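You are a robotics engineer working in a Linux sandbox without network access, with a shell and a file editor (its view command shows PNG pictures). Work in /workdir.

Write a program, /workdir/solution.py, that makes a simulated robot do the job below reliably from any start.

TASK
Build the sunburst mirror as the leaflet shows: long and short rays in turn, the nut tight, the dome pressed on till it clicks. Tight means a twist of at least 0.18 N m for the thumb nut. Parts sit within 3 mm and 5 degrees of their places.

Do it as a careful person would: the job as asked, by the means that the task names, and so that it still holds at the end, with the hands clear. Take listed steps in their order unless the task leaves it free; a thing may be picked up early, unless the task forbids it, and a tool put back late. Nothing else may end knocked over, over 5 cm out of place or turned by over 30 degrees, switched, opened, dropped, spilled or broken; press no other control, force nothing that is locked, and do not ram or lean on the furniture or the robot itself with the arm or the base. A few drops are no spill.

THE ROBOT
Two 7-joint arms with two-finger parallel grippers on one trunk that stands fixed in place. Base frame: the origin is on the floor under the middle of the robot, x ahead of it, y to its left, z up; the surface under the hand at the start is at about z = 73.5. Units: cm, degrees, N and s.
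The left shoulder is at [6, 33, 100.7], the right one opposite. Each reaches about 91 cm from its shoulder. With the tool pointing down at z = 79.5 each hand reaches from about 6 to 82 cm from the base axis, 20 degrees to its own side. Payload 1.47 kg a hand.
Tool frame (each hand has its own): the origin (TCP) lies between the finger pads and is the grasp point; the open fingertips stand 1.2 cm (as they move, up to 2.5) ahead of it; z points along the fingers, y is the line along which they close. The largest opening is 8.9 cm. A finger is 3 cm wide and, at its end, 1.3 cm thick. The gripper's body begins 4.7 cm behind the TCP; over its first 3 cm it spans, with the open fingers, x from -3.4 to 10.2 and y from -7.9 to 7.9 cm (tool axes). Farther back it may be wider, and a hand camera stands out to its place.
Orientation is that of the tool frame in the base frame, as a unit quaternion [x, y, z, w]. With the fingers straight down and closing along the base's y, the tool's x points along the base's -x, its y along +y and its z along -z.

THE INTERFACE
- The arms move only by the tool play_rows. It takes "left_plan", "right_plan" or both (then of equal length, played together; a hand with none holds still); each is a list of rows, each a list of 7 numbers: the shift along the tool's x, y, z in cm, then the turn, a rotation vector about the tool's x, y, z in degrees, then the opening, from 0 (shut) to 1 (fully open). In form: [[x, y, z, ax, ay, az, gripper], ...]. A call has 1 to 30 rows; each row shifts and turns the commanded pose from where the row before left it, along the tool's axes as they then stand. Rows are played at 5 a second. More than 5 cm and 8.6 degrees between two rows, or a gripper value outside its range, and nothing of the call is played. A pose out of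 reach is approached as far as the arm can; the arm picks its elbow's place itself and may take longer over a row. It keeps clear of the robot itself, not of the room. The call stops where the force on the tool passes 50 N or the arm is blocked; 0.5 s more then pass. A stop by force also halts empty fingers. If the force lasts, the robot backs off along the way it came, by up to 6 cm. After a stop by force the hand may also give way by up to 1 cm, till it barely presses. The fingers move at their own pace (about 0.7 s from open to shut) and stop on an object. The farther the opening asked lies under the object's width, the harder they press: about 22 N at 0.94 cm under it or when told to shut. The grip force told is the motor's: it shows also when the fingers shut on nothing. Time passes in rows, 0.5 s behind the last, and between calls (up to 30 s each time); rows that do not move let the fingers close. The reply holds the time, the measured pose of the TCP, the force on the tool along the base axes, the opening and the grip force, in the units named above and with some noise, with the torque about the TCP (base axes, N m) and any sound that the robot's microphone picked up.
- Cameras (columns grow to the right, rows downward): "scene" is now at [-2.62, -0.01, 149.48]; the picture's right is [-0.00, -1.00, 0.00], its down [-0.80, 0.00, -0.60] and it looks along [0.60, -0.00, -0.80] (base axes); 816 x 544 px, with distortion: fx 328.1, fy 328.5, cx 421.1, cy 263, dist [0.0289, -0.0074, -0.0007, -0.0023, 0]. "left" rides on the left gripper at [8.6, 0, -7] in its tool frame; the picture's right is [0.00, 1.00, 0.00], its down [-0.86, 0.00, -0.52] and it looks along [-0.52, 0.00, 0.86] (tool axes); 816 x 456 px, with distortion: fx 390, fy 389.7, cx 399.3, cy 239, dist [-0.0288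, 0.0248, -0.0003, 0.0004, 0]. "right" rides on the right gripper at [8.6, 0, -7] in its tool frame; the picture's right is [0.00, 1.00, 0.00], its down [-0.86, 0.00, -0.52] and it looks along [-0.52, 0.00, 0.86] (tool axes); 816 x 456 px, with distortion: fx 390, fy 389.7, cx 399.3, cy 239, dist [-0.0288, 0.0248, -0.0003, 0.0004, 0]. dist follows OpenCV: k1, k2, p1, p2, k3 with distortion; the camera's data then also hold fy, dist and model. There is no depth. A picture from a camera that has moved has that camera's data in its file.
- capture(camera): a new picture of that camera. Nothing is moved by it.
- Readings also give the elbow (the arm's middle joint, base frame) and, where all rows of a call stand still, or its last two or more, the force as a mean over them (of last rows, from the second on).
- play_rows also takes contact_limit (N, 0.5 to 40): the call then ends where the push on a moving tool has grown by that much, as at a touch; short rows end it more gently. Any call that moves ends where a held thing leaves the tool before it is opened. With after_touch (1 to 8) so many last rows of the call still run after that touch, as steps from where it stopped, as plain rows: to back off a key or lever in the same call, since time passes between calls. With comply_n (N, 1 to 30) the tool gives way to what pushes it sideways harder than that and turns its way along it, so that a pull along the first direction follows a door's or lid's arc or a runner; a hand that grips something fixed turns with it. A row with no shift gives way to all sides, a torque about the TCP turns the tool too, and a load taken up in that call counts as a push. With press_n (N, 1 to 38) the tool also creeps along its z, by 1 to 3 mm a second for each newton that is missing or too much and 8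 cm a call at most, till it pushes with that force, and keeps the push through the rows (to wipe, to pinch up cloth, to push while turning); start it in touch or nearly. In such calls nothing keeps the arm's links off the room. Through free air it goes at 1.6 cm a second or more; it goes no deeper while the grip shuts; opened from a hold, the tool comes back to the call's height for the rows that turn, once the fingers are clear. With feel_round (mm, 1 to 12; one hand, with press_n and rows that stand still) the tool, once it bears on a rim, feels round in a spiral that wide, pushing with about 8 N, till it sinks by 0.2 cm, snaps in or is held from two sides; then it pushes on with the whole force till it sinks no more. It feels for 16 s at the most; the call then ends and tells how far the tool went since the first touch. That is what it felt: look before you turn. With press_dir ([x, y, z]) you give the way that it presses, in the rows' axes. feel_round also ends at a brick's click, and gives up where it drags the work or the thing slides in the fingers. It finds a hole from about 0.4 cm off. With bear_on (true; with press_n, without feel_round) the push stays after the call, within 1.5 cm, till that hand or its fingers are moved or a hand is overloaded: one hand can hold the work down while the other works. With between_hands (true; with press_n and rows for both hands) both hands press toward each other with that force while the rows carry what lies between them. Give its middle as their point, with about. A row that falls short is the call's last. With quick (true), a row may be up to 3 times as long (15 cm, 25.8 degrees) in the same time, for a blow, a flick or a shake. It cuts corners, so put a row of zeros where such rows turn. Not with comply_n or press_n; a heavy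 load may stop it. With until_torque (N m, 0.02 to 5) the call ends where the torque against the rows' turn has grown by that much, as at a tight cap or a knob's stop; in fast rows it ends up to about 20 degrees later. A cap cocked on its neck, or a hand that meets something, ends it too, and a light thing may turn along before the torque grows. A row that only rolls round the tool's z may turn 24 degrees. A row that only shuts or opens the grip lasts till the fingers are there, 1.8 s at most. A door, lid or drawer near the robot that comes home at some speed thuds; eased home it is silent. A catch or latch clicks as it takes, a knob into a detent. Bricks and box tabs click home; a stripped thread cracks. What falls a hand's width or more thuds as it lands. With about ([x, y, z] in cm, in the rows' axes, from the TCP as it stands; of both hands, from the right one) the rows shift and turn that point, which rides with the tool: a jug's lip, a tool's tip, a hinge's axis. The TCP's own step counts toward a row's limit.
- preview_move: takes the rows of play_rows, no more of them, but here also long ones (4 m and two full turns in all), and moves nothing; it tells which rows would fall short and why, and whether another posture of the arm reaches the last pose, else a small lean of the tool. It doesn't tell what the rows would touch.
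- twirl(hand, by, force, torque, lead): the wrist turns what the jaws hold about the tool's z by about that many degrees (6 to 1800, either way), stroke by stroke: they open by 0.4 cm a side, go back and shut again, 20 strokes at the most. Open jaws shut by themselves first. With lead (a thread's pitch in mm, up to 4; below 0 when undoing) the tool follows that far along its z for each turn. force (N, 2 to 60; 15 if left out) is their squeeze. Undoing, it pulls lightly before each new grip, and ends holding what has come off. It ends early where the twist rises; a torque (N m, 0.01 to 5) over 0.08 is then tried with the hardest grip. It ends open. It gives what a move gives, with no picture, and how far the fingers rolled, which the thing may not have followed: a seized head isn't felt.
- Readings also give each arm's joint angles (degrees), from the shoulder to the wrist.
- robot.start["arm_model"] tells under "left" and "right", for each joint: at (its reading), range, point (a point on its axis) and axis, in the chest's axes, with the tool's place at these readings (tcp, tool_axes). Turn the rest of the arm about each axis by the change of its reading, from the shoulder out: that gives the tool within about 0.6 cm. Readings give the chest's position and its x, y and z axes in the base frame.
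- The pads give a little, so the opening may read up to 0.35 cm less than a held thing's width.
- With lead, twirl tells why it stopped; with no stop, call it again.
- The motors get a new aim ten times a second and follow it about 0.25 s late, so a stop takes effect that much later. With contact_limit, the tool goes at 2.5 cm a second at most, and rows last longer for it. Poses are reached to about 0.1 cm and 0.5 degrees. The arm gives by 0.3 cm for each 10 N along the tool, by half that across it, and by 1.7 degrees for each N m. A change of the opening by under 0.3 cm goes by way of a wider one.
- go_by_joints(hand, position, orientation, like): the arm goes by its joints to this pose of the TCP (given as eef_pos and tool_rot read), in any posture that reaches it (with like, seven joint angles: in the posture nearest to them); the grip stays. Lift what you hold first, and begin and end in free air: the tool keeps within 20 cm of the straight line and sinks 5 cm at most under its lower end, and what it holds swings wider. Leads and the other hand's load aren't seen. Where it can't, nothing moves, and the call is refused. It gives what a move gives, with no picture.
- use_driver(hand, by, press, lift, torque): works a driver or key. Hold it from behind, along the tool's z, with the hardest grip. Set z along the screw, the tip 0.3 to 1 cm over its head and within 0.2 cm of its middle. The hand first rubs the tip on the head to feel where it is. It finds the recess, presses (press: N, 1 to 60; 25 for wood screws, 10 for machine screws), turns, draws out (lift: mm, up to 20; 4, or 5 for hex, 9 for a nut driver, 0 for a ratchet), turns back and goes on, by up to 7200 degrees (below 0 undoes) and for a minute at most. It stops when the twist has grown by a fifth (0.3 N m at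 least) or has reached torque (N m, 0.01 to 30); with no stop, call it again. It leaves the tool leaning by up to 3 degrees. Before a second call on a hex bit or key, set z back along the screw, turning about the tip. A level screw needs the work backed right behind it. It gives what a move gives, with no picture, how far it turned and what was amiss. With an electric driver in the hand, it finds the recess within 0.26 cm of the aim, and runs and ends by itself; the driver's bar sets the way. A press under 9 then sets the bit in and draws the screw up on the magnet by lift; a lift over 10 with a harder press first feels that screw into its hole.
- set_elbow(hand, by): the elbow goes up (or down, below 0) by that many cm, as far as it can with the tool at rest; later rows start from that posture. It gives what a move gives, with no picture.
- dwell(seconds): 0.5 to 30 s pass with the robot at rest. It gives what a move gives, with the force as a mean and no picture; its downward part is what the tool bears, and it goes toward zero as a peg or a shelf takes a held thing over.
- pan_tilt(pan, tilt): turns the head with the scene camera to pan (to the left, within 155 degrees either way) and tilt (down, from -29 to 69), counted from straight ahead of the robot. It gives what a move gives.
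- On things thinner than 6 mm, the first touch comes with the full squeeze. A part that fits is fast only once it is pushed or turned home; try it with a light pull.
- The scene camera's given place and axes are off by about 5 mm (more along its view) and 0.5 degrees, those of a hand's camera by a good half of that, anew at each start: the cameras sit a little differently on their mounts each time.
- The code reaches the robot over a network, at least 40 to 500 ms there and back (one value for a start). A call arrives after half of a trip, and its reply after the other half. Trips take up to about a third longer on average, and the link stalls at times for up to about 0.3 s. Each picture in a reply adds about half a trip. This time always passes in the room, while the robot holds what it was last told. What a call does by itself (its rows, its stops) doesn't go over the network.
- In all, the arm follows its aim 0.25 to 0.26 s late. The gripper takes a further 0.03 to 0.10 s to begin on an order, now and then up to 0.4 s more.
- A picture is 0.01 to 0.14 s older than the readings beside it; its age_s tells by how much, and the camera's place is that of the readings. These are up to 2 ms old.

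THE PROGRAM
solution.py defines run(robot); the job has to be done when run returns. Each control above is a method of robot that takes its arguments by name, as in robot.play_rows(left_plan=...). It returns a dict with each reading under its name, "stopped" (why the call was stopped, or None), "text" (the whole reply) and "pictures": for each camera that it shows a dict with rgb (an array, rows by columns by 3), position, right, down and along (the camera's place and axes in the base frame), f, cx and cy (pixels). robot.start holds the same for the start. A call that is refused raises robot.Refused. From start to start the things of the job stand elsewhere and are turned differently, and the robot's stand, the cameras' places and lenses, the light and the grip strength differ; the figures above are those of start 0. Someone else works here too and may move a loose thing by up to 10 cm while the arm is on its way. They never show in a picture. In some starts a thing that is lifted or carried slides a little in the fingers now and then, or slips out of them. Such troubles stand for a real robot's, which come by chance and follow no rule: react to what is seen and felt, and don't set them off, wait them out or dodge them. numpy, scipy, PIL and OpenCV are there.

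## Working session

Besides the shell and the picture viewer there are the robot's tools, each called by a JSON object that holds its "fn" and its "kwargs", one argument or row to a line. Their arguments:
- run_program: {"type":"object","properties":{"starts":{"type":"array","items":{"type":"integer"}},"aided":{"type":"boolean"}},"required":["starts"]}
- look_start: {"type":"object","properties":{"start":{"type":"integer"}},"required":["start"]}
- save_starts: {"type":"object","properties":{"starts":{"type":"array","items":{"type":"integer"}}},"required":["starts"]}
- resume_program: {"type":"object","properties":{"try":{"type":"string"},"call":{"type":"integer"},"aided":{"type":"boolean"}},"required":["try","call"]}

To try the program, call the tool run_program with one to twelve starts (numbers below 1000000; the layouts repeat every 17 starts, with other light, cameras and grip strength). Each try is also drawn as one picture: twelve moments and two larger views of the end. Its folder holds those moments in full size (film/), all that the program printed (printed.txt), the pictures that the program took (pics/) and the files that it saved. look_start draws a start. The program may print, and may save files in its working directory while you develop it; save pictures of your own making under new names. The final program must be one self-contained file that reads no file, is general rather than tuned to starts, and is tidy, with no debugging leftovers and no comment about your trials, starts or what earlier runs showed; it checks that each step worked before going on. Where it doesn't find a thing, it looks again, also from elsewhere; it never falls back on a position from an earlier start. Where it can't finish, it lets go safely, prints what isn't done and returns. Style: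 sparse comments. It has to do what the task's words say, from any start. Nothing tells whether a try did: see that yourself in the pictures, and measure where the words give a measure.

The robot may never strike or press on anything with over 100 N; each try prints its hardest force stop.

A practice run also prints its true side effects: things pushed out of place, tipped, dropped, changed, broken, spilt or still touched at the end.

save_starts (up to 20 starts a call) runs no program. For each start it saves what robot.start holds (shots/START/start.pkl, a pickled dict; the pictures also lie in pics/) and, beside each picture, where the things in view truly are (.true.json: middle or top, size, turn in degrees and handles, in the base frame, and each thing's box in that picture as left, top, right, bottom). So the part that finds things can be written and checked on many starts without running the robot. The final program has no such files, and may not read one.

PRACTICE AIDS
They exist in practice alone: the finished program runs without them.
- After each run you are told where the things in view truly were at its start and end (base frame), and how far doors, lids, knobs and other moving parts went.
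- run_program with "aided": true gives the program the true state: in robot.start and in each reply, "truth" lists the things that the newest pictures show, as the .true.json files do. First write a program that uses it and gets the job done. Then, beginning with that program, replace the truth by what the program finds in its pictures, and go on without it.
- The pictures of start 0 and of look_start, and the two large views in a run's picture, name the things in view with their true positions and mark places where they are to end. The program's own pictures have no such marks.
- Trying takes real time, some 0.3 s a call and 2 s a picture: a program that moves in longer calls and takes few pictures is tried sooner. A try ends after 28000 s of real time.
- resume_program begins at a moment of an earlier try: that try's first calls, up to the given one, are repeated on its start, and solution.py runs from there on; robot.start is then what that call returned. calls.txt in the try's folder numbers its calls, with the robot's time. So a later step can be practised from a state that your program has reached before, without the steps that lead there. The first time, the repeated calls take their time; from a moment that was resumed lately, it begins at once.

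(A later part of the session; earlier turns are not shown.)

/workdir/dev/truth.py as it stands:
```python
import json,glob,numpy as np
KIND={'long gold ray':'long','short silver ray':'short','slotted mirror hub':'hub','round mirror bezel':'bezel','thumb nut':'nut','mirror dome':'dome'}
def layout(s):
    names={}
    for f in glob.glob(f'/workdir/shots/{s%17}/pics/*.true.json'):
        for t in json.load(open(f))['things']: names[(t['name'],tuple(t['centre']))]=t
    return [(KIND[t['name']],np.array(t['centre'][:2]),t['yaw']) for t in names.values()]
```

View /workdir/runs/026_start24/film.png

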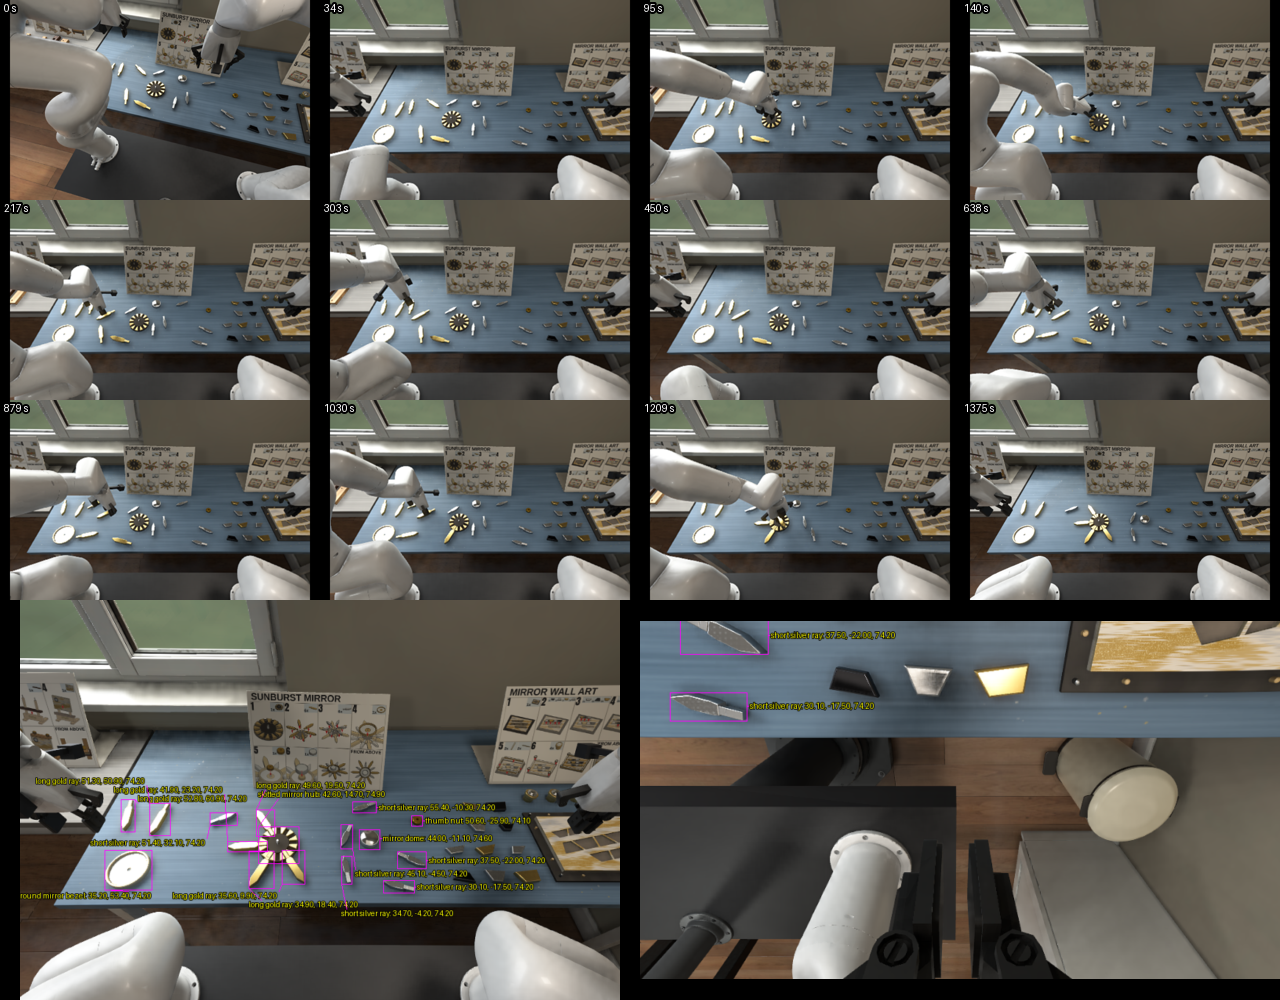

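```bash
cd /workdir; grep -n -E "TROUBLE|search|survey|mount|handover" runs/026_start25/log.txt | head -14 | cut -c1-260; echo; awk '$1>=150 && $1<=203' runs/026_start25/log.txt | cut -c1-170; echo; grep -E "TROUBLE|search|survey" runs/026_start29/log.txt | head -12 | cut -c1-230; echo;  grep -E "TROUBLE|search|survey" runs/026_start31/log.txt | head -12 | cut -c1-230; grep -n "def examine" -A 18 runs/026_start25/solution.py
```

```text
1:  32 survey [] 16
2:  43 mount left None
7:  95 survey [] 16
8: 106 mount right [0.17, -0.25, -0.44, 0.36, -0.17, -0.46]
20: 143 TROUBLE TESTDROP long 359.80 right [45.4, -3.1, 81.8] o4.49 hub[48.0,-4.7,74.9]-90.0;long[41.4,-3.5,75.2]167.0
21: 155 search <long 41.59 -3.44 166.6 z1.14 s0.71> roll 2 pitch -10.63 | true [-0.06, -0.09] z 75.2 yaw 167.0 t169
23: 200 mount left [-0.06, -0.17, 0.57, 0.29, 0.06, -0.02]
26: 211 TROUBLE TESTDROP long 547.40 left [46.0, -3.6, 81.8] o4.5 hub[48.0,-4.7,74.9]-91.0;long[45.8,3.3,74.5]177.0
55: 331 TROUBLE the fingers missed the nut 810.10 right [35.3, -17.2, 77.7] o4.4 long[45.8,3.3,74.5]177.0;nut[32.0,-17.8,74.1]-156.0
65: 379 TROUBLE the long is not where it was 932.70 right [45.9, 8.3, 92.4] o3.99 long[45.8,3.3,74.5]177.0
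67: 400 TROUBLE the fingers missed the long 1000.90 left [46.6, 4.0, 78.3] o3.48 long[45.8,3.5,74.5]176.0
68: 422 TROUBLE the long is not where it was 1071.50 left [46.0, 8.8, 92.6] o4.0 long[45.8,3.5,74.5]176.0
69: 442 TROUBLE the long is not where it was 1135.30 left [45.9, 8.7, 92.5] o3.98 long[45.8,3.5,74.5]176.0
71: 463 TROUBLE the fingers missed the long 1191.10 left [45.1, 4.8, 78.6] o3.5 long[45.8,3.5,74.5]176.0

 155 search <long 41.59 -3.44 166.6 z1.14 s0.71> roll 2 pitch -10.63 | true [-0.06, -0.09] z 75.2 yaw 167.0 t169
 166 grasp left <long 41.59 -3.44 166.6 z1.14 s1.71> 0 3.50 2.09 [0.13, -0.03, 0.03]
 200 mount left [-0.06, -0.17, 0.57, 0.29, 0.06, -0.02]
 203 sight <long 32.16 6.03 80.8 z0.00 s1.74> | true [-0.08, -0.06] z 74.2 yaw 80.0 t180

  32 survey [('bezel', 1.45)] 16
  43 TROUBLE the left arm was stopped in row 10 (left hand): the held thing left the tool; the commanded pose is now the measured one 110.20 left [44.4, -12.5, 81.5] o0.02 
 156 TROUBLE the parts in question can't be moved 388.50 right [58.2, -13.5, 83.4] o2.21 short[59.3,-17.0,74.2]108.0
 189 TROUBLE TESTDROP long 479.90 right [52.9, 1.1, 81.8] o4.52 hub[52.7,2.9,74.9]-88.0;long[47.4,1.9,75.4]-150.0
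 268 survey [('dome', 1.45), ('long', 1.26)] 15
 277 TROUBLE TESTDROP long 712.80 left [53.2, 2.9, 81.8] o4.5 hub[52.8,2.7,74.9]-88.0;long[55.7,6.4,75.4]-73.0;long[47.2,1.7,75.4]-155.0
 289 search <long 55.62 6.50 -72.9 z1.26 s0.60> roll 2 pitch -0.85 | true [0.04, 0.02] z 75.4 yaw -73.0 t180
 319 search <long 38.95 19.97 93.3 z0.00 s0.71> roll 2 pitch 0.00 | true [0.06, 0.1] z 74.2 yaw 93.0 t180
 328 TROUBLE the fingers missed the short 863.50 left [40.6, 27.4, 80.0] o3.06 long[47.2,1.7,75.4]-155.0;long[44.5,30.5,74.2]-164.0
 384 search <long 39.05 -14.85 92.3 z0.00 s0.62> roll 1 pitch 0.00 | true [-0.04, 0.03] z 74.5 yaw 92.0 t90
 427 search <long 38.95 -14.90 77.0 z0.00 s0.69> roll 0 pitch 0.00 | true [0.03, 0.08] z 74.2 yaw 77.0 t0
 578 TROUBLE the parts in question can't be moved 1467.40 left [49.8, 3.4, 85.3] o4.0 hub[52.1,2.2,74.9]-88.0;long[46.1,1.4,75.3]-161.0

  32 survey [('dome', 1.44)] 16
  61 TROUBLE the fingers missed the hub 149.00 left [36.4, 10.0, 77.7] o2.8 
 280 TROUBLE TESTDROP long 678.30 left [38.0, 10.8, 81.8] o4.44 long[32.6,10.0,74.2]139.0;long[36.3,12.4,75.0]70.0
 292 search <long 36.21 12.31 70.3 z0.47 s0.69> roll 1 pitch -7.57 | true [0.05, -0.03] z 75.0 yaw 70.0 t90
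 323 search <long 32.21 25.99 115.2 z0.00 s0.60> roll 1 pitch 0.00 | true [0.04, 0.0] z 74.5 yaw 115.0 t90
 367 search <long 37.04 -23.93 -128.2 z0.00 s0.58> roll 0 pitch 0.00 | true [0.04, -0.07] z 74.2 yaw -128.0 t0
 379 TROUBLE TESTDROP long 969.60 right [38.4, 1.8, 81.9] o4.5 hub[39.0,4.3,74.9]-12.0;long[38.7,-1.8,75.3]-105.0
 391 search <long 38.71 -1.60 -104.9 z1.16 s0.65> roll 0 pitch -12.14 | true [0.03, -0.08] z 75.3 yaw -105.0 t12
 420 search <long 36.97 -23.87 -128.3 z0.00 s0.67> roll 0 pitch 0.00 | true [0.01, -0.03] z 74.2 yaw -128.0 t0
 508 TROUBLE TESTDROP short 1323.30 left [36.7, 4.6, 81.8] o4.07 hub[39.1,4.5,74.9]-12.0;short[38.4,3.1,75.7]145.0
 557 TROUBLE TESTDROP short 1433.00 left [36.8, 3.7, 81.9] o4.1 hub[39.1,4.2,74.9]-12.0;short[40.9,0.8,76.5]-128.0;short[38.2,2.4,75.6]144.0
 569 search <short 40.03 -0.31 -128.7 z2.32 s0.63> roll 0 pitch 1.17 | true [-0.01, -0.02] z 76.5 yaw -128.0 t6
723:    def examine(self, views, centre):
724-        """Observes, and searches these views of one place for all that is missing or new, in whatever way it lies."""
725-        before = self.parts
726-        self.observe(*views)
727-        if len(views) < 3 or not views[0].arm.mount.any():
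728-            return
729-        new = [part for part in self.parts if part.kind != "hub" and not any(
730-            old.kind == part.kind and length(old.xy - part.xy) < 1 for old in before)]
731-        self.parts = [part for part in self.parts if part not in new]
732-        for kind in [kind for kind in self.missing() if kind != "hub"][:3]:
733-            part = Search(views, centre, self.solids()).find(kind)
734-            note("search", part, "roll", part.roll, "pitch", float(part.pitch), truth=part)
735-            if part.score > 0.35:
736-                self.parts.append(replace(part, score=part.score + 1))
737-        self.parts += [part for part in new if not any(part.overlaps(other) for other in self.parts)]
738-        self.carve(views)
739-
740-    def small_things(self):
741-        """Where low things lie that aren't known as parts."""
```

```bash
cd /workdir; grep -c "mount" runs/02[456]*/log.txt | awk -F: '{s+=$2} END {print s}'; grep -A3 "mount.*None" runs/0*/log.txt | cut -c1-200 | head -20; sed -n 47,60p runs/026_start24/log.txt | cut -c1-200; grep -h "TROUBLE" runs/02[456]*/log.txt | grep -v TESTDROP | sed -E 's/^ *[0-9]+ TROUBLE //; s/ [0-9]+\.[0-9]+ (left|right).*//' | cut -c1-70 | sort | uniq -c | sort -rn; cat dev/t_scene.py | head -40; cat dev/off.py
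```

```text
103
runs/024_start4/log.txt: 111 mount left None
runs/024_start4/log.txt- 116 sight <hub 54.60 -5.36 4.7 z0.00 s1.82> | true [0.0, 0.16] z 74.9 yaw -85.0
runs/024_start4/log.txt- 120 grasp right <hub 54.60 -5.36 4.7 z0.00 s1.82> 210 2.80 0.77 [0.07, 0.0, -0.14]
runs/024_start4/log.txt- 132 sight <hub 57.06 -0.03 4.7 z0.00 s1.89> | true [0.04, 0.13] z 74.9 yaw -85.0
--
runs/026_start25/log.txt:  43 mount left None
runs/026_start25/log.txt-  48 sight <nut 33.21 -15.06 0.0 z0.00 s1.63> | true [0.19, -0.14] z 74.1 yaw 115.0 t0
runs/026_start25/log.txt-  54 grasp right <nut 33.21 -15.06 0.0 z0.00 s1.63> 210 4.40 2.99 [0.11, -0.06, -0.02]
runs/026_start25/log.txt-  57 gauge <nut 33.24 -20.37 89.7 z4.97 s0.60> [0.1, -0.15] best 0.67 0.10 | true [-0.02, 0.11] z 79.1 yaw -156.0 t0
 331 TROUBLE the bezel is not in the fingers 832.90 left [35.0, 53.3, 79.8] o7.06 bezel[35.2,53.4,74.2]104.0
 332 washer <washer 35.04 53.07 -0.1 z3.82 s0.25> [0.06, -0.25] | true [0.22, 0.08] z 74.2 yaw 104.0 t0
 356 mount left [-0.14, -0.22, -0.8, 0.12, -0.11, -0.21]
 361 sight <long 31.11 22.28 74.4 z0.00 s1.63> | true [0.06, -0.0] z 74.2 yaw 74.0 t0
 367 grasp left <long 31.11 22.28 74.4 z0.00 s1.63> 0 3.50 2.12 [-0.02, -0.01, -0.05]
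 370 gauge <long 40.26 15.70 154.4 z5.47 s0.73> [0.02, -0.01] best 0.73 0.02 | true [-0.06, -0.04] z 79.7 yaw 154.0 t0
 370 sight <hub 42.50 14.68 4.5 z0.00 s1.87> | true [-0.0, 0.02] z 74.9 yaw 95.0 t0
 376 insert 5 [0.08, -0.03, -0.03] | true [-0.03, 0.05] z 74.2 yaw 155.0 t0
 380 touch -0.00
 382 sight <hub 42.46 14.72 4.4 z0.00 s1.91> | true [0.04, -0.02] z 74.9 yaw 94.0 t0
 382 seat <long 34.85 18.38 154.9 z0.00 s0.99> [0.07, -0.02] 0.50 | true [0.06, -0.04] z 74.2 yaw 155.0 t0
 387 grasp left <short 34.41 35.04 -77.3 z2.58 s1.41> 180 3.10 0.00 [0.1, 0.04, -0.07]
 388 TROUBLE the fingers missed the short 973.70 left [34.5, 35.0, 78.8] o3.07 
 404 sight <long 48.30 34.54 123.0 z0.00 s1.50> | true [0.07, 0.06] z 74.2 yaw 123.0 t0
     23 the parts in question can't be moved
     13 the right arm was out of reach
     10 not found: nut
      8 the long is not where it was
      6 the fingers missed the short
      6 not found: dome
      5 the left arm was out of reach
      5 the fingers missed the long
      3 the short is not where it was
      3 the fingers missed the nut
      2 the right arm was stopped in row 5 (right hand): the held thing left t
      2 the nut is not on the stud
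      2 the long has been moved
      2 the fingers missed the hub
      1 the short is not in the fingers
      1 the right arm was stopped in row 21 (right hand): the held thing left 
      1 the nut doesn't come tight
      1 the long is not where it was right [26.5, -30.2, 92.4] o3.98 short[36.
      1 the left arm was stopped in row 8 (left hand): the held thing left the
      1 the left arm was stopped in row 30 (left hand): the held thing left th
      1 the left arm was stopped in row 26 (left hand): the held thing left th
      1 the left arm was stopped in row 18 (left hand): the held thing left th
      1 the left arm was stopped in row 15 (left hand): the held thing left th
      1 the left arm was stopped in row 12 (left hand): the held thing left th
      1 the left arm was stopped in row 10 (left hand): the held thing left th
      1 the hub is not in the fingers
      1 the hub has been moved
      1 the fingers missed the short left [47.7, 1.9, 78.2] o3.15 hub[44.0,3.0
      1 the fingers met something above the short left [39.3, -8.4, 77.2] o3.0
      1 the fingers met something above the short left [33.6, -0.0, 77.9] o2.1
      1 the fingers met something above the short
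      1 the fingers met something above the long
      1 the dome is not where it was
      1 the bezel is not in the fingers left [44.0, 6.8, 82.5] o7.14 hub[42.5,
      1 the bezel is not in the fingers
      1 not found: bezel
      1 no room for the fingers round the nut right [62.6, -23.6, 83.2] o4.4 n
      1 no room for the fingers round the nut right [47.1, -9.8, 83.0] o4.38 l
      1 no room for the fingers round the hub
from off import *
def mapimg(sc,extra=()):
    h=sc.height; im=cv2.applyColorMap(np.clip(h*8.5,0,255).astype(np.uint8),cv2.COLORMAP_JET); im[h==0]=230; im[sc.inside<0]=120
    im=cv2.resize(im,None,fx=2,fy=2,interpolation=0)
    for p in list(sc.pieces())+list(extra):
        cv2.fillPoly(im,[np.round((p.outline()-GRID[0,0])*4)[:,::-1].astype(np.int32)],{'long':(0,170,220),'short':(150,150,150),'hub':(0,0,0),'stud':(90,90,90),'bezel':(0,200,0),'nut':(0,0,255),'dome':(255,0,255)}[p.kind])
    return im[::-1,::-1].copy()
if __name__=='__main__':
  for s in map(int,sys.argv[1:]):
    T=true_parts(s); t0=time.time(); sc=Scene(); sc.observe(*survey(s))
    miss=[(t.kind,t.xy) for t in T if not sc.nearest(t,1.5)]
    extra=[(p.kind,p.xy,round(p.score,2)) for p in sc.parts if not any(t.kind==p.kind and length(t.xy-p.xy)<1.5 for t in T)]
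    print(s,round(time.time()-t0),'miss',miss,'extra',extra,flush=True)
    im=mapimg(sc); cv2.putText(im,str(s),(5,20),0,.7,(255,255,255),2); cv2.imwrite(f'../tmp/map{s}.png',im)
    for p in sc.parts: p.view=None
    pickle.dump(sc,open(f'../tmp/scene{s}.pkl','wb'))
"""offline helpers"""
import sys,glob,json,time,pickle,os
sys.path.insert(0,'/workdir/dev')
import numpy as np, cv2
np.set_printoptions(suppress=True,precision=2,linewidth=200)
src=''.join(open(f).read() for f in sorted(glob.glob('/workdir/dev/src/*.py')))
open('/workdir/tmp/sol.py','w').write(src); sys.path.insert(0,'/workdir/tmp')
from sol import *
from geo import load
from truth import layout
class FakeArm:
    def __init__(s,p,opening=1.0,mount=None):
        A=np.array([p['right'],p['down'],p['along']],float); u,_,v=np.linalg.svd(A); A=u@v
        a=np.radians(31.2); C=np.array([[0,1,0],[-np.cos(a),0,-np.sin(a)],[-np.sin(a),0,np.cos(a)]])
        R=A.T@C; s.pose=Pose.of(np.array(p['position'])-R@[8.6,0,-7],R); s.opening=opening; s.mount=np.zeros(6) if mount is None else mount
def view(f,opening=1.0,mount=None):
    p=load(f); v=View(p,None if 'scene' in f else FakeArm(p,opening,mount)); v.file=f; return v
def survey(s):
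    d=f"/workdir/runs/{'017' if s<9 else '018'}_start{s}/pics"
    return [view(f) for f in sorted(glob.glob(d+'/*.png')) if '000_' not in f]
def true_parts(s):
    out=[]
    for k,xy,yaw in layout(s):
        if k in RAYS: xy=xy-unit(yaw)*(PROFILE[k][0,0]+PROFILE[k][-1,0])/2
        out.append(Part(k,xy,yaw))
    return out
def draw(v,parts,col=(0,255,0),im=None,label=True):
    if im is None:
        im=v.picture['rgb'][:,:,::-1].copy(); im[v.open==0]=im[v.open==0]//2+np.array([0,0,60],np.uint8)
    for p in parts:
        for u in v.project(p.edges()[:,:3]): 
            if abs(u).max()<2000: cv2.circle(im,(int(round(u[0])),int(round(u[1]))),0,col,-1)
        u=v.project(at(p.xy,p.z))
        if label and abs(u).max()<2000: cv2.putText(im,f'{p.kind} {p.score:.2f}',(int(u[0]),int(u[1])),0,.45,(0,0,255),1)
    return im
```

```bash
cd /workdir; grep -B22 -A16 "doesn't come tight" runs/026_start19/log.txt | cut -c1-210; grep -B6 -A5 "short is not in the fingers" runs/026_start19/log.txt | cut -c1-210
```

```text
 792 stroke None [50.32, 0.57, 78.09] 0.12 [0.0, -0.01, -0.01] 4.42 | true [-0.03, 0.05] z 76.3 yaw 104.0 t0
 795 stroke None [50.32, 0.64, 78.09] -0.39 [-0.01, -0.01, 0.0] 4.42 | true [-0.03, 0.05] z 76.3 yaw -93.0 t0
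 801 stroke stopped in row 13 (right hand): the torque grew by the amount asked; the commanded pose is now the measured one [50.34, 0.58, 77.7] 165.07 [-0.03, 0.01, 0.01] 4.44 | true [-0.03, 0.05] z 76.2 yaw 83
 806 sight <hub 50.37 0.59 -13.7 z0.00 s1.74> | true [0.03, 0.01] z 74.9 yaw 166.0 t0
 816 pin [-0.08, -0.1, -0.33] [-3.4, 4.3, 14.0] [36.9, 30.0, 30.9, 126.6, -84.8, 64.9, 57.2] | true [0.03, 0.01] z 74.9 yaw 166.0 t0
 817 stroke None [50.4, 0.56, 78.07] -75.06 [0.0, 0.02, 0.02] 3.00 | true [0.03, 0.01] z 76.2 yaw 8.0 t0
 818 pin after [-0.07, -0.11, -0.33] [-2.2, 2.0, 11.2] | true [0.03, 0.01] z 74.9 yaw 166.0 t0
 823 pin [-0.06, -0.12, -0.33] [-2.8, 2.6, 10.5] [36.9, 29.9, 30.8, 126.7, -84.8, 64.7, 57.2] | true [0.03, 0.01] z 74.9 yaw 166.0 t0
 824 stroke None [50.39, 0.51, 78.03] -74.92 [-0.02, -0.01, -0.04] 2.93 | true [-0.07, -0.09] z 76.1 yaw -67.0 t0
 825 pin after [-0.06, -0.13, -0.33] [-3.4, 3.0, 11.8] | true [-0.07, -0.09] z 74.9 yaw 166.0 t0
 830 pin [-0.05, -0.14, -0.33] [-2.3, 2.2, 11.5] [37.0, 29.9, 30.7, 126.6, -84.7, 64.6, 57.2] | true [-0.07, -0.09] z 74.9 yaw 166.0 t0
 831 stroke None [50.39, 0.58, 78.17] -75.45 [-0.02, -0.02, 0.03] 3.00 | true [0.03, 0.01] z 76.1 yaw -142.0 t0
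 832 pin after [-0.05, -0.15, -0.33] [-2.6, 3.0, 10.5] | true [0.03, 0.01] z 74.9 yaw 166.0 t0
 836 pin [-0.05, -0.18, -0.32] [-3.3, 2.5, 9.8] [37.1, 29.9, 30.6, 126.6, -84.7, 64.6, 57.2] | true [0.03, 0.01] z 74.9 yaw 166.0 t0
 837 stroke None [50.37, 0.6, 78.09] -74.96 [0.05, 0.02, 0.0] 2.92 | true [-0.07, 0.01] z 76.1 yaw 143.0 t0
 838 pin after [-0.04, -0.18, -0.32] [-2.8, 3.0, 9.8] | true [-0.07, 0.01] z 74.9 yaw 167.0 t0
 840 pin [-0.03, -0.19, -0.32] [-0.3, 0.9, 7.0] [37.1, 29.9, 30.5, 126.6, -84.7, 64.5, 57.1] | true [-0.07, 0.01] z 74.9 yaw 167.0 t0
 841 stroke None [50.39, 0.6, 78.02] -74.98 [0.05, 0.04, 0.01] 2.99 | true [-0.07, 0.01] z 76.1 yaw 68.0 t0
 842 pin after [-0.03, -0.2, -0.32] [-1.5, 2.0, 10.1] | true [-0.07, 0.01] z 74.9 yaw 167.0 t0
 847 pin [-0.03, -0.2, -0.32] [-3.6, 3.1, 13.0] [37.1, 29.9, 30.5, 126.6, -84.8, 64.5, 57.2] | true [-0.07, 0.01] z 74.9 yaw 167.0 t0
 848 stroke None [50.42, 0.58, 78.07] -74.87 [0.01, 0.01, 0.04] 2.91 | true [0.03, 0.01] z 76.0 yaw -7.0 t0
 849 pin after [-0.03, -0.2, -0.32] [-0.6, 1.0, 8.5] | true [0.03, 0.01] z 74.9 yaw 166.0 t0
 856 TROUBLE the nut doesn't come tight 2389.20 right [50.5, 0.5, 81.1] o4.44 hub[50.4,0.6,74.9]166.0;bezel[50.4,0.6,75.6]-50.0;nut[50.4,0.6,76.0]-7.0
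 872 sight <hub 50.38 0.61 -13.5 z0.00 s1.76> | true [0.02, -0.01] z 74.9 yaw 166.0 t0
 878 stroke None [50.37, 0.73, 78.13] -0.12 [0.0, -0.02, -0.02] 4.38 | true [0.02, -0.01] z 76.0 yaw 161.0 t0
 881 stroke stopped in row 12 (right hand): the torque grew by the amount asked; the commanded pose is now the measured one [50.53, 0.52, 78.0] 176.77 [-0.05, 0.02, -0.03] 2.92 | true [0.02, -0.01] z 75.9 yaw -
 886 sight <hub 50.39 0.65 -13.6 z0.00 s1.75> | true [0.01, -0.05] z 74.9 yaw 166.0 t0
 896 pin [0.02, 0.02, -0.03] [-4.6, 1.0, 10.6] [-10.8, 35.8, 18.4, 112.3, 49.8, 55.1, 44.2] | true [0.01, -0.05] z 74.9 yaw 166.0 t0
 897 stroke stopped in row 17 (right hand): the torque grew by the amount asked; the commanded pose is now the measured one [50.35, 0.66, 78.18] -39.92 [0.03, -0.04, -0.12] 2.87 | true [0.01, -0.05] z 75.9 yaw 
 898 pin after [0.1, -0.04, 0.01] [-1.5, 1.4, 10.5] | true [0.01, -0.05] z 74.9 yaw 165.0 t0
 901 pin [0.1, -0.04, 0.01] [-0.9, 1.5, 11.6] [-10.7, 35.7, 18.4, 112.4, 49.9, 54.9, 44.0] | true [0.01, -0.05] z 74.9 yaw 165.0 t0
 902 stroke stopped in row 8 (right hand): the torque grew by the amount asked; the commanded pose is now the measured one [50.27, 0.65, 78.04] -12.06 [0.05, -0.03, -0.16] 2.88 | true [0.01, -0.05] z 75.9 yaw -
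 903 pin after [0.1, -0.05, 0.01] [-1.2, 0.7, 9.2] | true [0.01, -0.05] z 74.9 yaw 165.0 t0
 911 sight <dome 42.76 -18.48 0.0 z0.00 s1.69> | true [-0.06, -0.02] z 74.6 yaw 147.0 t0
 917 grasp right <dome 42.76 -18.48 0.0 z0.00 s1.69> 195 6.90 5.45 [0.03, -0.04, 0.05]
 920 gauge <dome 48.25 -0.94 22.6 z6.36 s0.89> [0.08, 0.01] best 0.89 0.08 | true [-0.01, -0.02] z 81.0 yaw 170.0 t0
 920 sight <hub 50.32 0.58 -14.2 z0.00 s1.78> | true [0.08, 0.02] z 74.9 yaw 165.0 t0
 923 stud [0.09, 0.01, 0.13] | true [0.08, 0.02] z 76.7 yaw 170.0 t0
 924 HEARD snap
 565 insert 8 [0.07, -0.02, 0.03] | true [-0.07, -0.04] z 74.2 yaw -132.0 t0
 569 touch 0.02
 571 sight <hub 50.36 0.42 -12.1 z0.00 s1.83> | true [0.04, -0.02] z 74.9 yaw 168.0 t0
 571 seat <short 44.74 -5.82 -131.9 z0.00 s0.92> [0.03, 0.01] 0.22 | true [0.01, -0.04] z 74.2 yaw -132.0 t0
 576 sight <short 44.83 -27.92 -161.9 z0.00 s1.81> | true [0.02, -0.02] z 74.2 yaw -162.0 t0
 579 grasp right <short 44.83 -27.92 -161.9 z0.00 s1.81> 0 3.10 1.69 [0.03, -0.03, 0.1]
 580 TROUBLE the short is not in the fingers 1674.90 right [44.8, -27.8, 80.0] o0.0 short[46.1,-27.5,74.2]-164.0
 592 search <short 44.69 -27.93 -163.9 z0.00 s0.67> roll 0 pitch 0.00 | true [0.04, 0.04] z 74.2 yaw -164.0 t0
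 595 sight <short 31.25 -41.22 -152.0 z0.00 s1.42> | true [-0.01, -0.04] z 74.2 yaw -152.0 t0
 600 grasp right <short 31.25 -41.22 -152.0 z0.00 s1.42> 0 3.10 1.71 [-0.03, 0.04, -0.01]
 603 gauge <short 51.13 -1.94 -71.7 z5.63 s0.58> [0.09, 0.01] best 0.70 -0.30 | true [0.05, 0.0] z 79.9 yaw -72.0 t0
 603 sight <hub 50.35 0.42 -12.0 z0.00 s1.81> | true [0.05, -0.02] z 74.9 yaw 168.0 t0
```

```bash
cd /workdir; grep -B4 -A4 "hub has been moved" runs/026_start17/log.txt | cut -c1-230; grep -B3 -A2 "out of reach" runs/026_start17/log.txt runs/026_start28/log.txt | cut -c13-250; grep -B3 -A1 "missed the hub" runs/026_start31/log.txt runs/024*/log.txt | cut -c13-200
```

```text
  35 sight <short 45.62 2.26 69.2 z0.00 s1.72> | true [-0.31, -0.23] z 74.2 yaw 69.0 t0
  41 grasp right <short 45.62 2.26 69.2 z0.00 s1.72> 180 3.10 1.69 [-0.03, 0.1, 0.12]
  44 gauge <short 39.16 -14.46 94.7 z4.95 s0.56> [-0.06, 0.15] best 0.56 0.56 | true [0.04, -0.35] z 79.2 yaw 92.0 t0
  53 sight <short 39.24 -11.81 93.0 z0.00 s1.73> | true [-0.22, -0.46] z 74.2 yaw 93.0 t0
  62 TROUBLE the hub has been moved 151.40 left [53.4, 3.7, 96.5] o3.99 
  79 sight <hub 60.07 -2.76 9.1 z0.00 s1.70> | true [-0.07, 0.16] z 74.9 yaw -81.0 t0
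  85 grasp right <hub 60.07 -2.76 9.1 z0.00 s1.70> 195 2.80 0.71 [0.07, -0.05, 0.06]
  97 sight <hub 49.63 5.83 8.9 z0.00 s1.73> | true [-0.13, 0.17] z 74.9 yaw -81.0 t0
 110 mount left [-0.06, -0.03, 0.39, 0.34, -0.36, -0.4]
rt17/log.txt- 947 stroke None [49.08, 6.12, 78.03] 0.24 [-0.01, -0.03, 0.05] 4.44 | true [-0.09, -0.11] z 75.9 yaw -87.0 t0
rt17/log.txt- 950 stroke stopped in row 5 (left hand): the torque grew by the amount asked; the commanded pose is now the measured one [49.13, 6.09, 78.19] -37.67 [-0.01, 0.0, -0.03] 3.03 | true [-0.19, -0.01] z 75.9 yaw -124.0 t0
rt17/log.txt- 954 sight <hub 49.05 6.06 7.0 z0.00 s1.84> | true [0.05, 0.04] z 74.9 yaw -83.0 t0
rt17/log.txt: 962 TROUBLE the right arm was out of reach 2288.80 left [49.1, 6.0, 83.0] o4.38 hub[49.1,6.1,74.9]-83.0;bezel[49.1,6.1,75.6]-153.0;nut[49.1,6.1,75.9]-124.0
rt17/log.txt- 980 sight <hub 49.05 6.07 6.9 z0.00 s1.83> | true [0.05, 0.03] z 74.9 yaw -83.0 t0
rt17/log.txt- 986 stroke stopped in row 4 (left hand): the torque grew by the amount asked; the commanded pose is now the measured one [48.9, 6.05, 78.14] -0.51 [0.0, 0.0, -0.09] 2.94 | true [-0.15, 0.03] z 75.9 yaw -126.0 t0
rt17/log.txt- 990 sight <hub 48.84 6.12 7.3 z0.00 s1.85> | true [0.06, -0.02] z 74.9 yaw -83.0 t0
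rt17/log.txt:1001 TROUBLE the right arm was out of reach 2365.00 left [49.0, 6.2, 83.2] o4.45 hub[48.9,6.1,74.9]-83.0;bezel[48.9,6.1,75.6]-153.0;nut[48.9,6.1,75.9]-126.0
rt17/log.txt-1019 sight <hub 48.84 6.09 7.3 z0.00 s1.86> | true [0.06, 0.01] z 74.9 yaw -83.0 t0
rt17/log.txt-1025 stroke stopped in row 4 (left hand): the torque grew by the amount asked; the commanded pose is now the measured one [48.79, 6.15, 78.22] 0.03 [-0.02, 0.02, -0.02] 2.90 | true [-0.04, 0.01] z 75.9 yaw -126.0 t0

rt28/log.txt- 811 stroke None [44.6, 4.37, 78.09] -0.16 [-0.03, -0.02, 0.03] 4.41 | true [0.06, -0.18] z 75.9 yaw -167.0 t0
rt28/log.txt- 815 stroke stopped in row 5 (right hand): the torque grew by the amount asked; the commanded pose is now the measured one [44.72, 4.39, 78.08] -37.62 [-0.01, -0.07, -0.05] 2.91 | true [0.06, -0.08] z 75.9 yaw 153.0 t0
rt28/log.txt- 819 sight <hub 44.63 4.38 9.1 z0.00 s1.79> | true [0.07, 0.12] z 74.9 yaw -111.0 t0
rt28/log.txt: 829 TROUBLE the left arm was out of reach 2220.10 right [44.6, 4.4, 83.0] o4.39 hub[44.7,4.5,74.9]-111.0;bezel[44.7,4.4,75.6]-122.0;nut[44.7,4.5,75.9]153.0
rt28/log.txt- 846 sight <hub 44.62 4.36 9.3 z0.00 s1.75> | true [0.08, 0.14] z 74.9 yaw -111.0 t0
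rt28/log.txt- 852 stroke stopped in row 5 (right hand): the torque grew by the amount asked; the commanded pose is now the measured one [44.63, 4.31, 77.93] -26.44 [-0.01, -0.08, 0.02] 2.91 | true [-0.02, -0.06] z 75.9 yaw 133.0 t0
rt31/log.txt-  51 sight <short 55.80 1.54 59.4 z0.00 s1.69> | true [0.36, 0.67] z 74.2 yaw 58.0 t0
rt31/log.txt-  54 sight <hub 36.34 9.96 -12.2 z0.00 s1.82> | true [0.36, -0.16] z 74.9 yaw -12.0 t0
rt31/log.txt-  60 grasp left <hub 36.34 9.96 -12.2 z0.00 s1.82> 150 2.80 0.02 [0.07, 0.08, 0.08]
rt31/log.txt:  61 TROUBLE the fingers missed the hub 149.00 left [36.4, 10.0, 77.7] o2.8 
rt31/log.txt-  78 sight <nut 47.43 -1.95 0.0 z0.00 s1.61> | true [-0.23, 0.45] z 74.1 yaw -59.0 t0

rt9/log.txt-  76 sight <dome 47.18 -15.73 67.5 z0.00 s1.26> | true [-0.48, 0.23] z 74.6 yaw 75.0
rt9/log.txt-  81 sight <hub 59.44 19.70 8.5 z0.00 s1.78> | true [0.36, -0.3] z 74.9 yaw 8.0
rt9/log.txt-  87 grasp left <hub 59.44 19.70 8.5 z0.00 s1.78> 165 2.80 0.01 [-0.02, -0.05, -0.02]
rt9/log.txt:  88 TROUBLE the fingers missed the hub 204.80 left [59.4, 19.6, 77.6] o2.8 hub[58.2,25.3,74.9]9.0
rt9/log.txt- 124 survey [('long', 1.46), ('dome', 1.43)] 16
```

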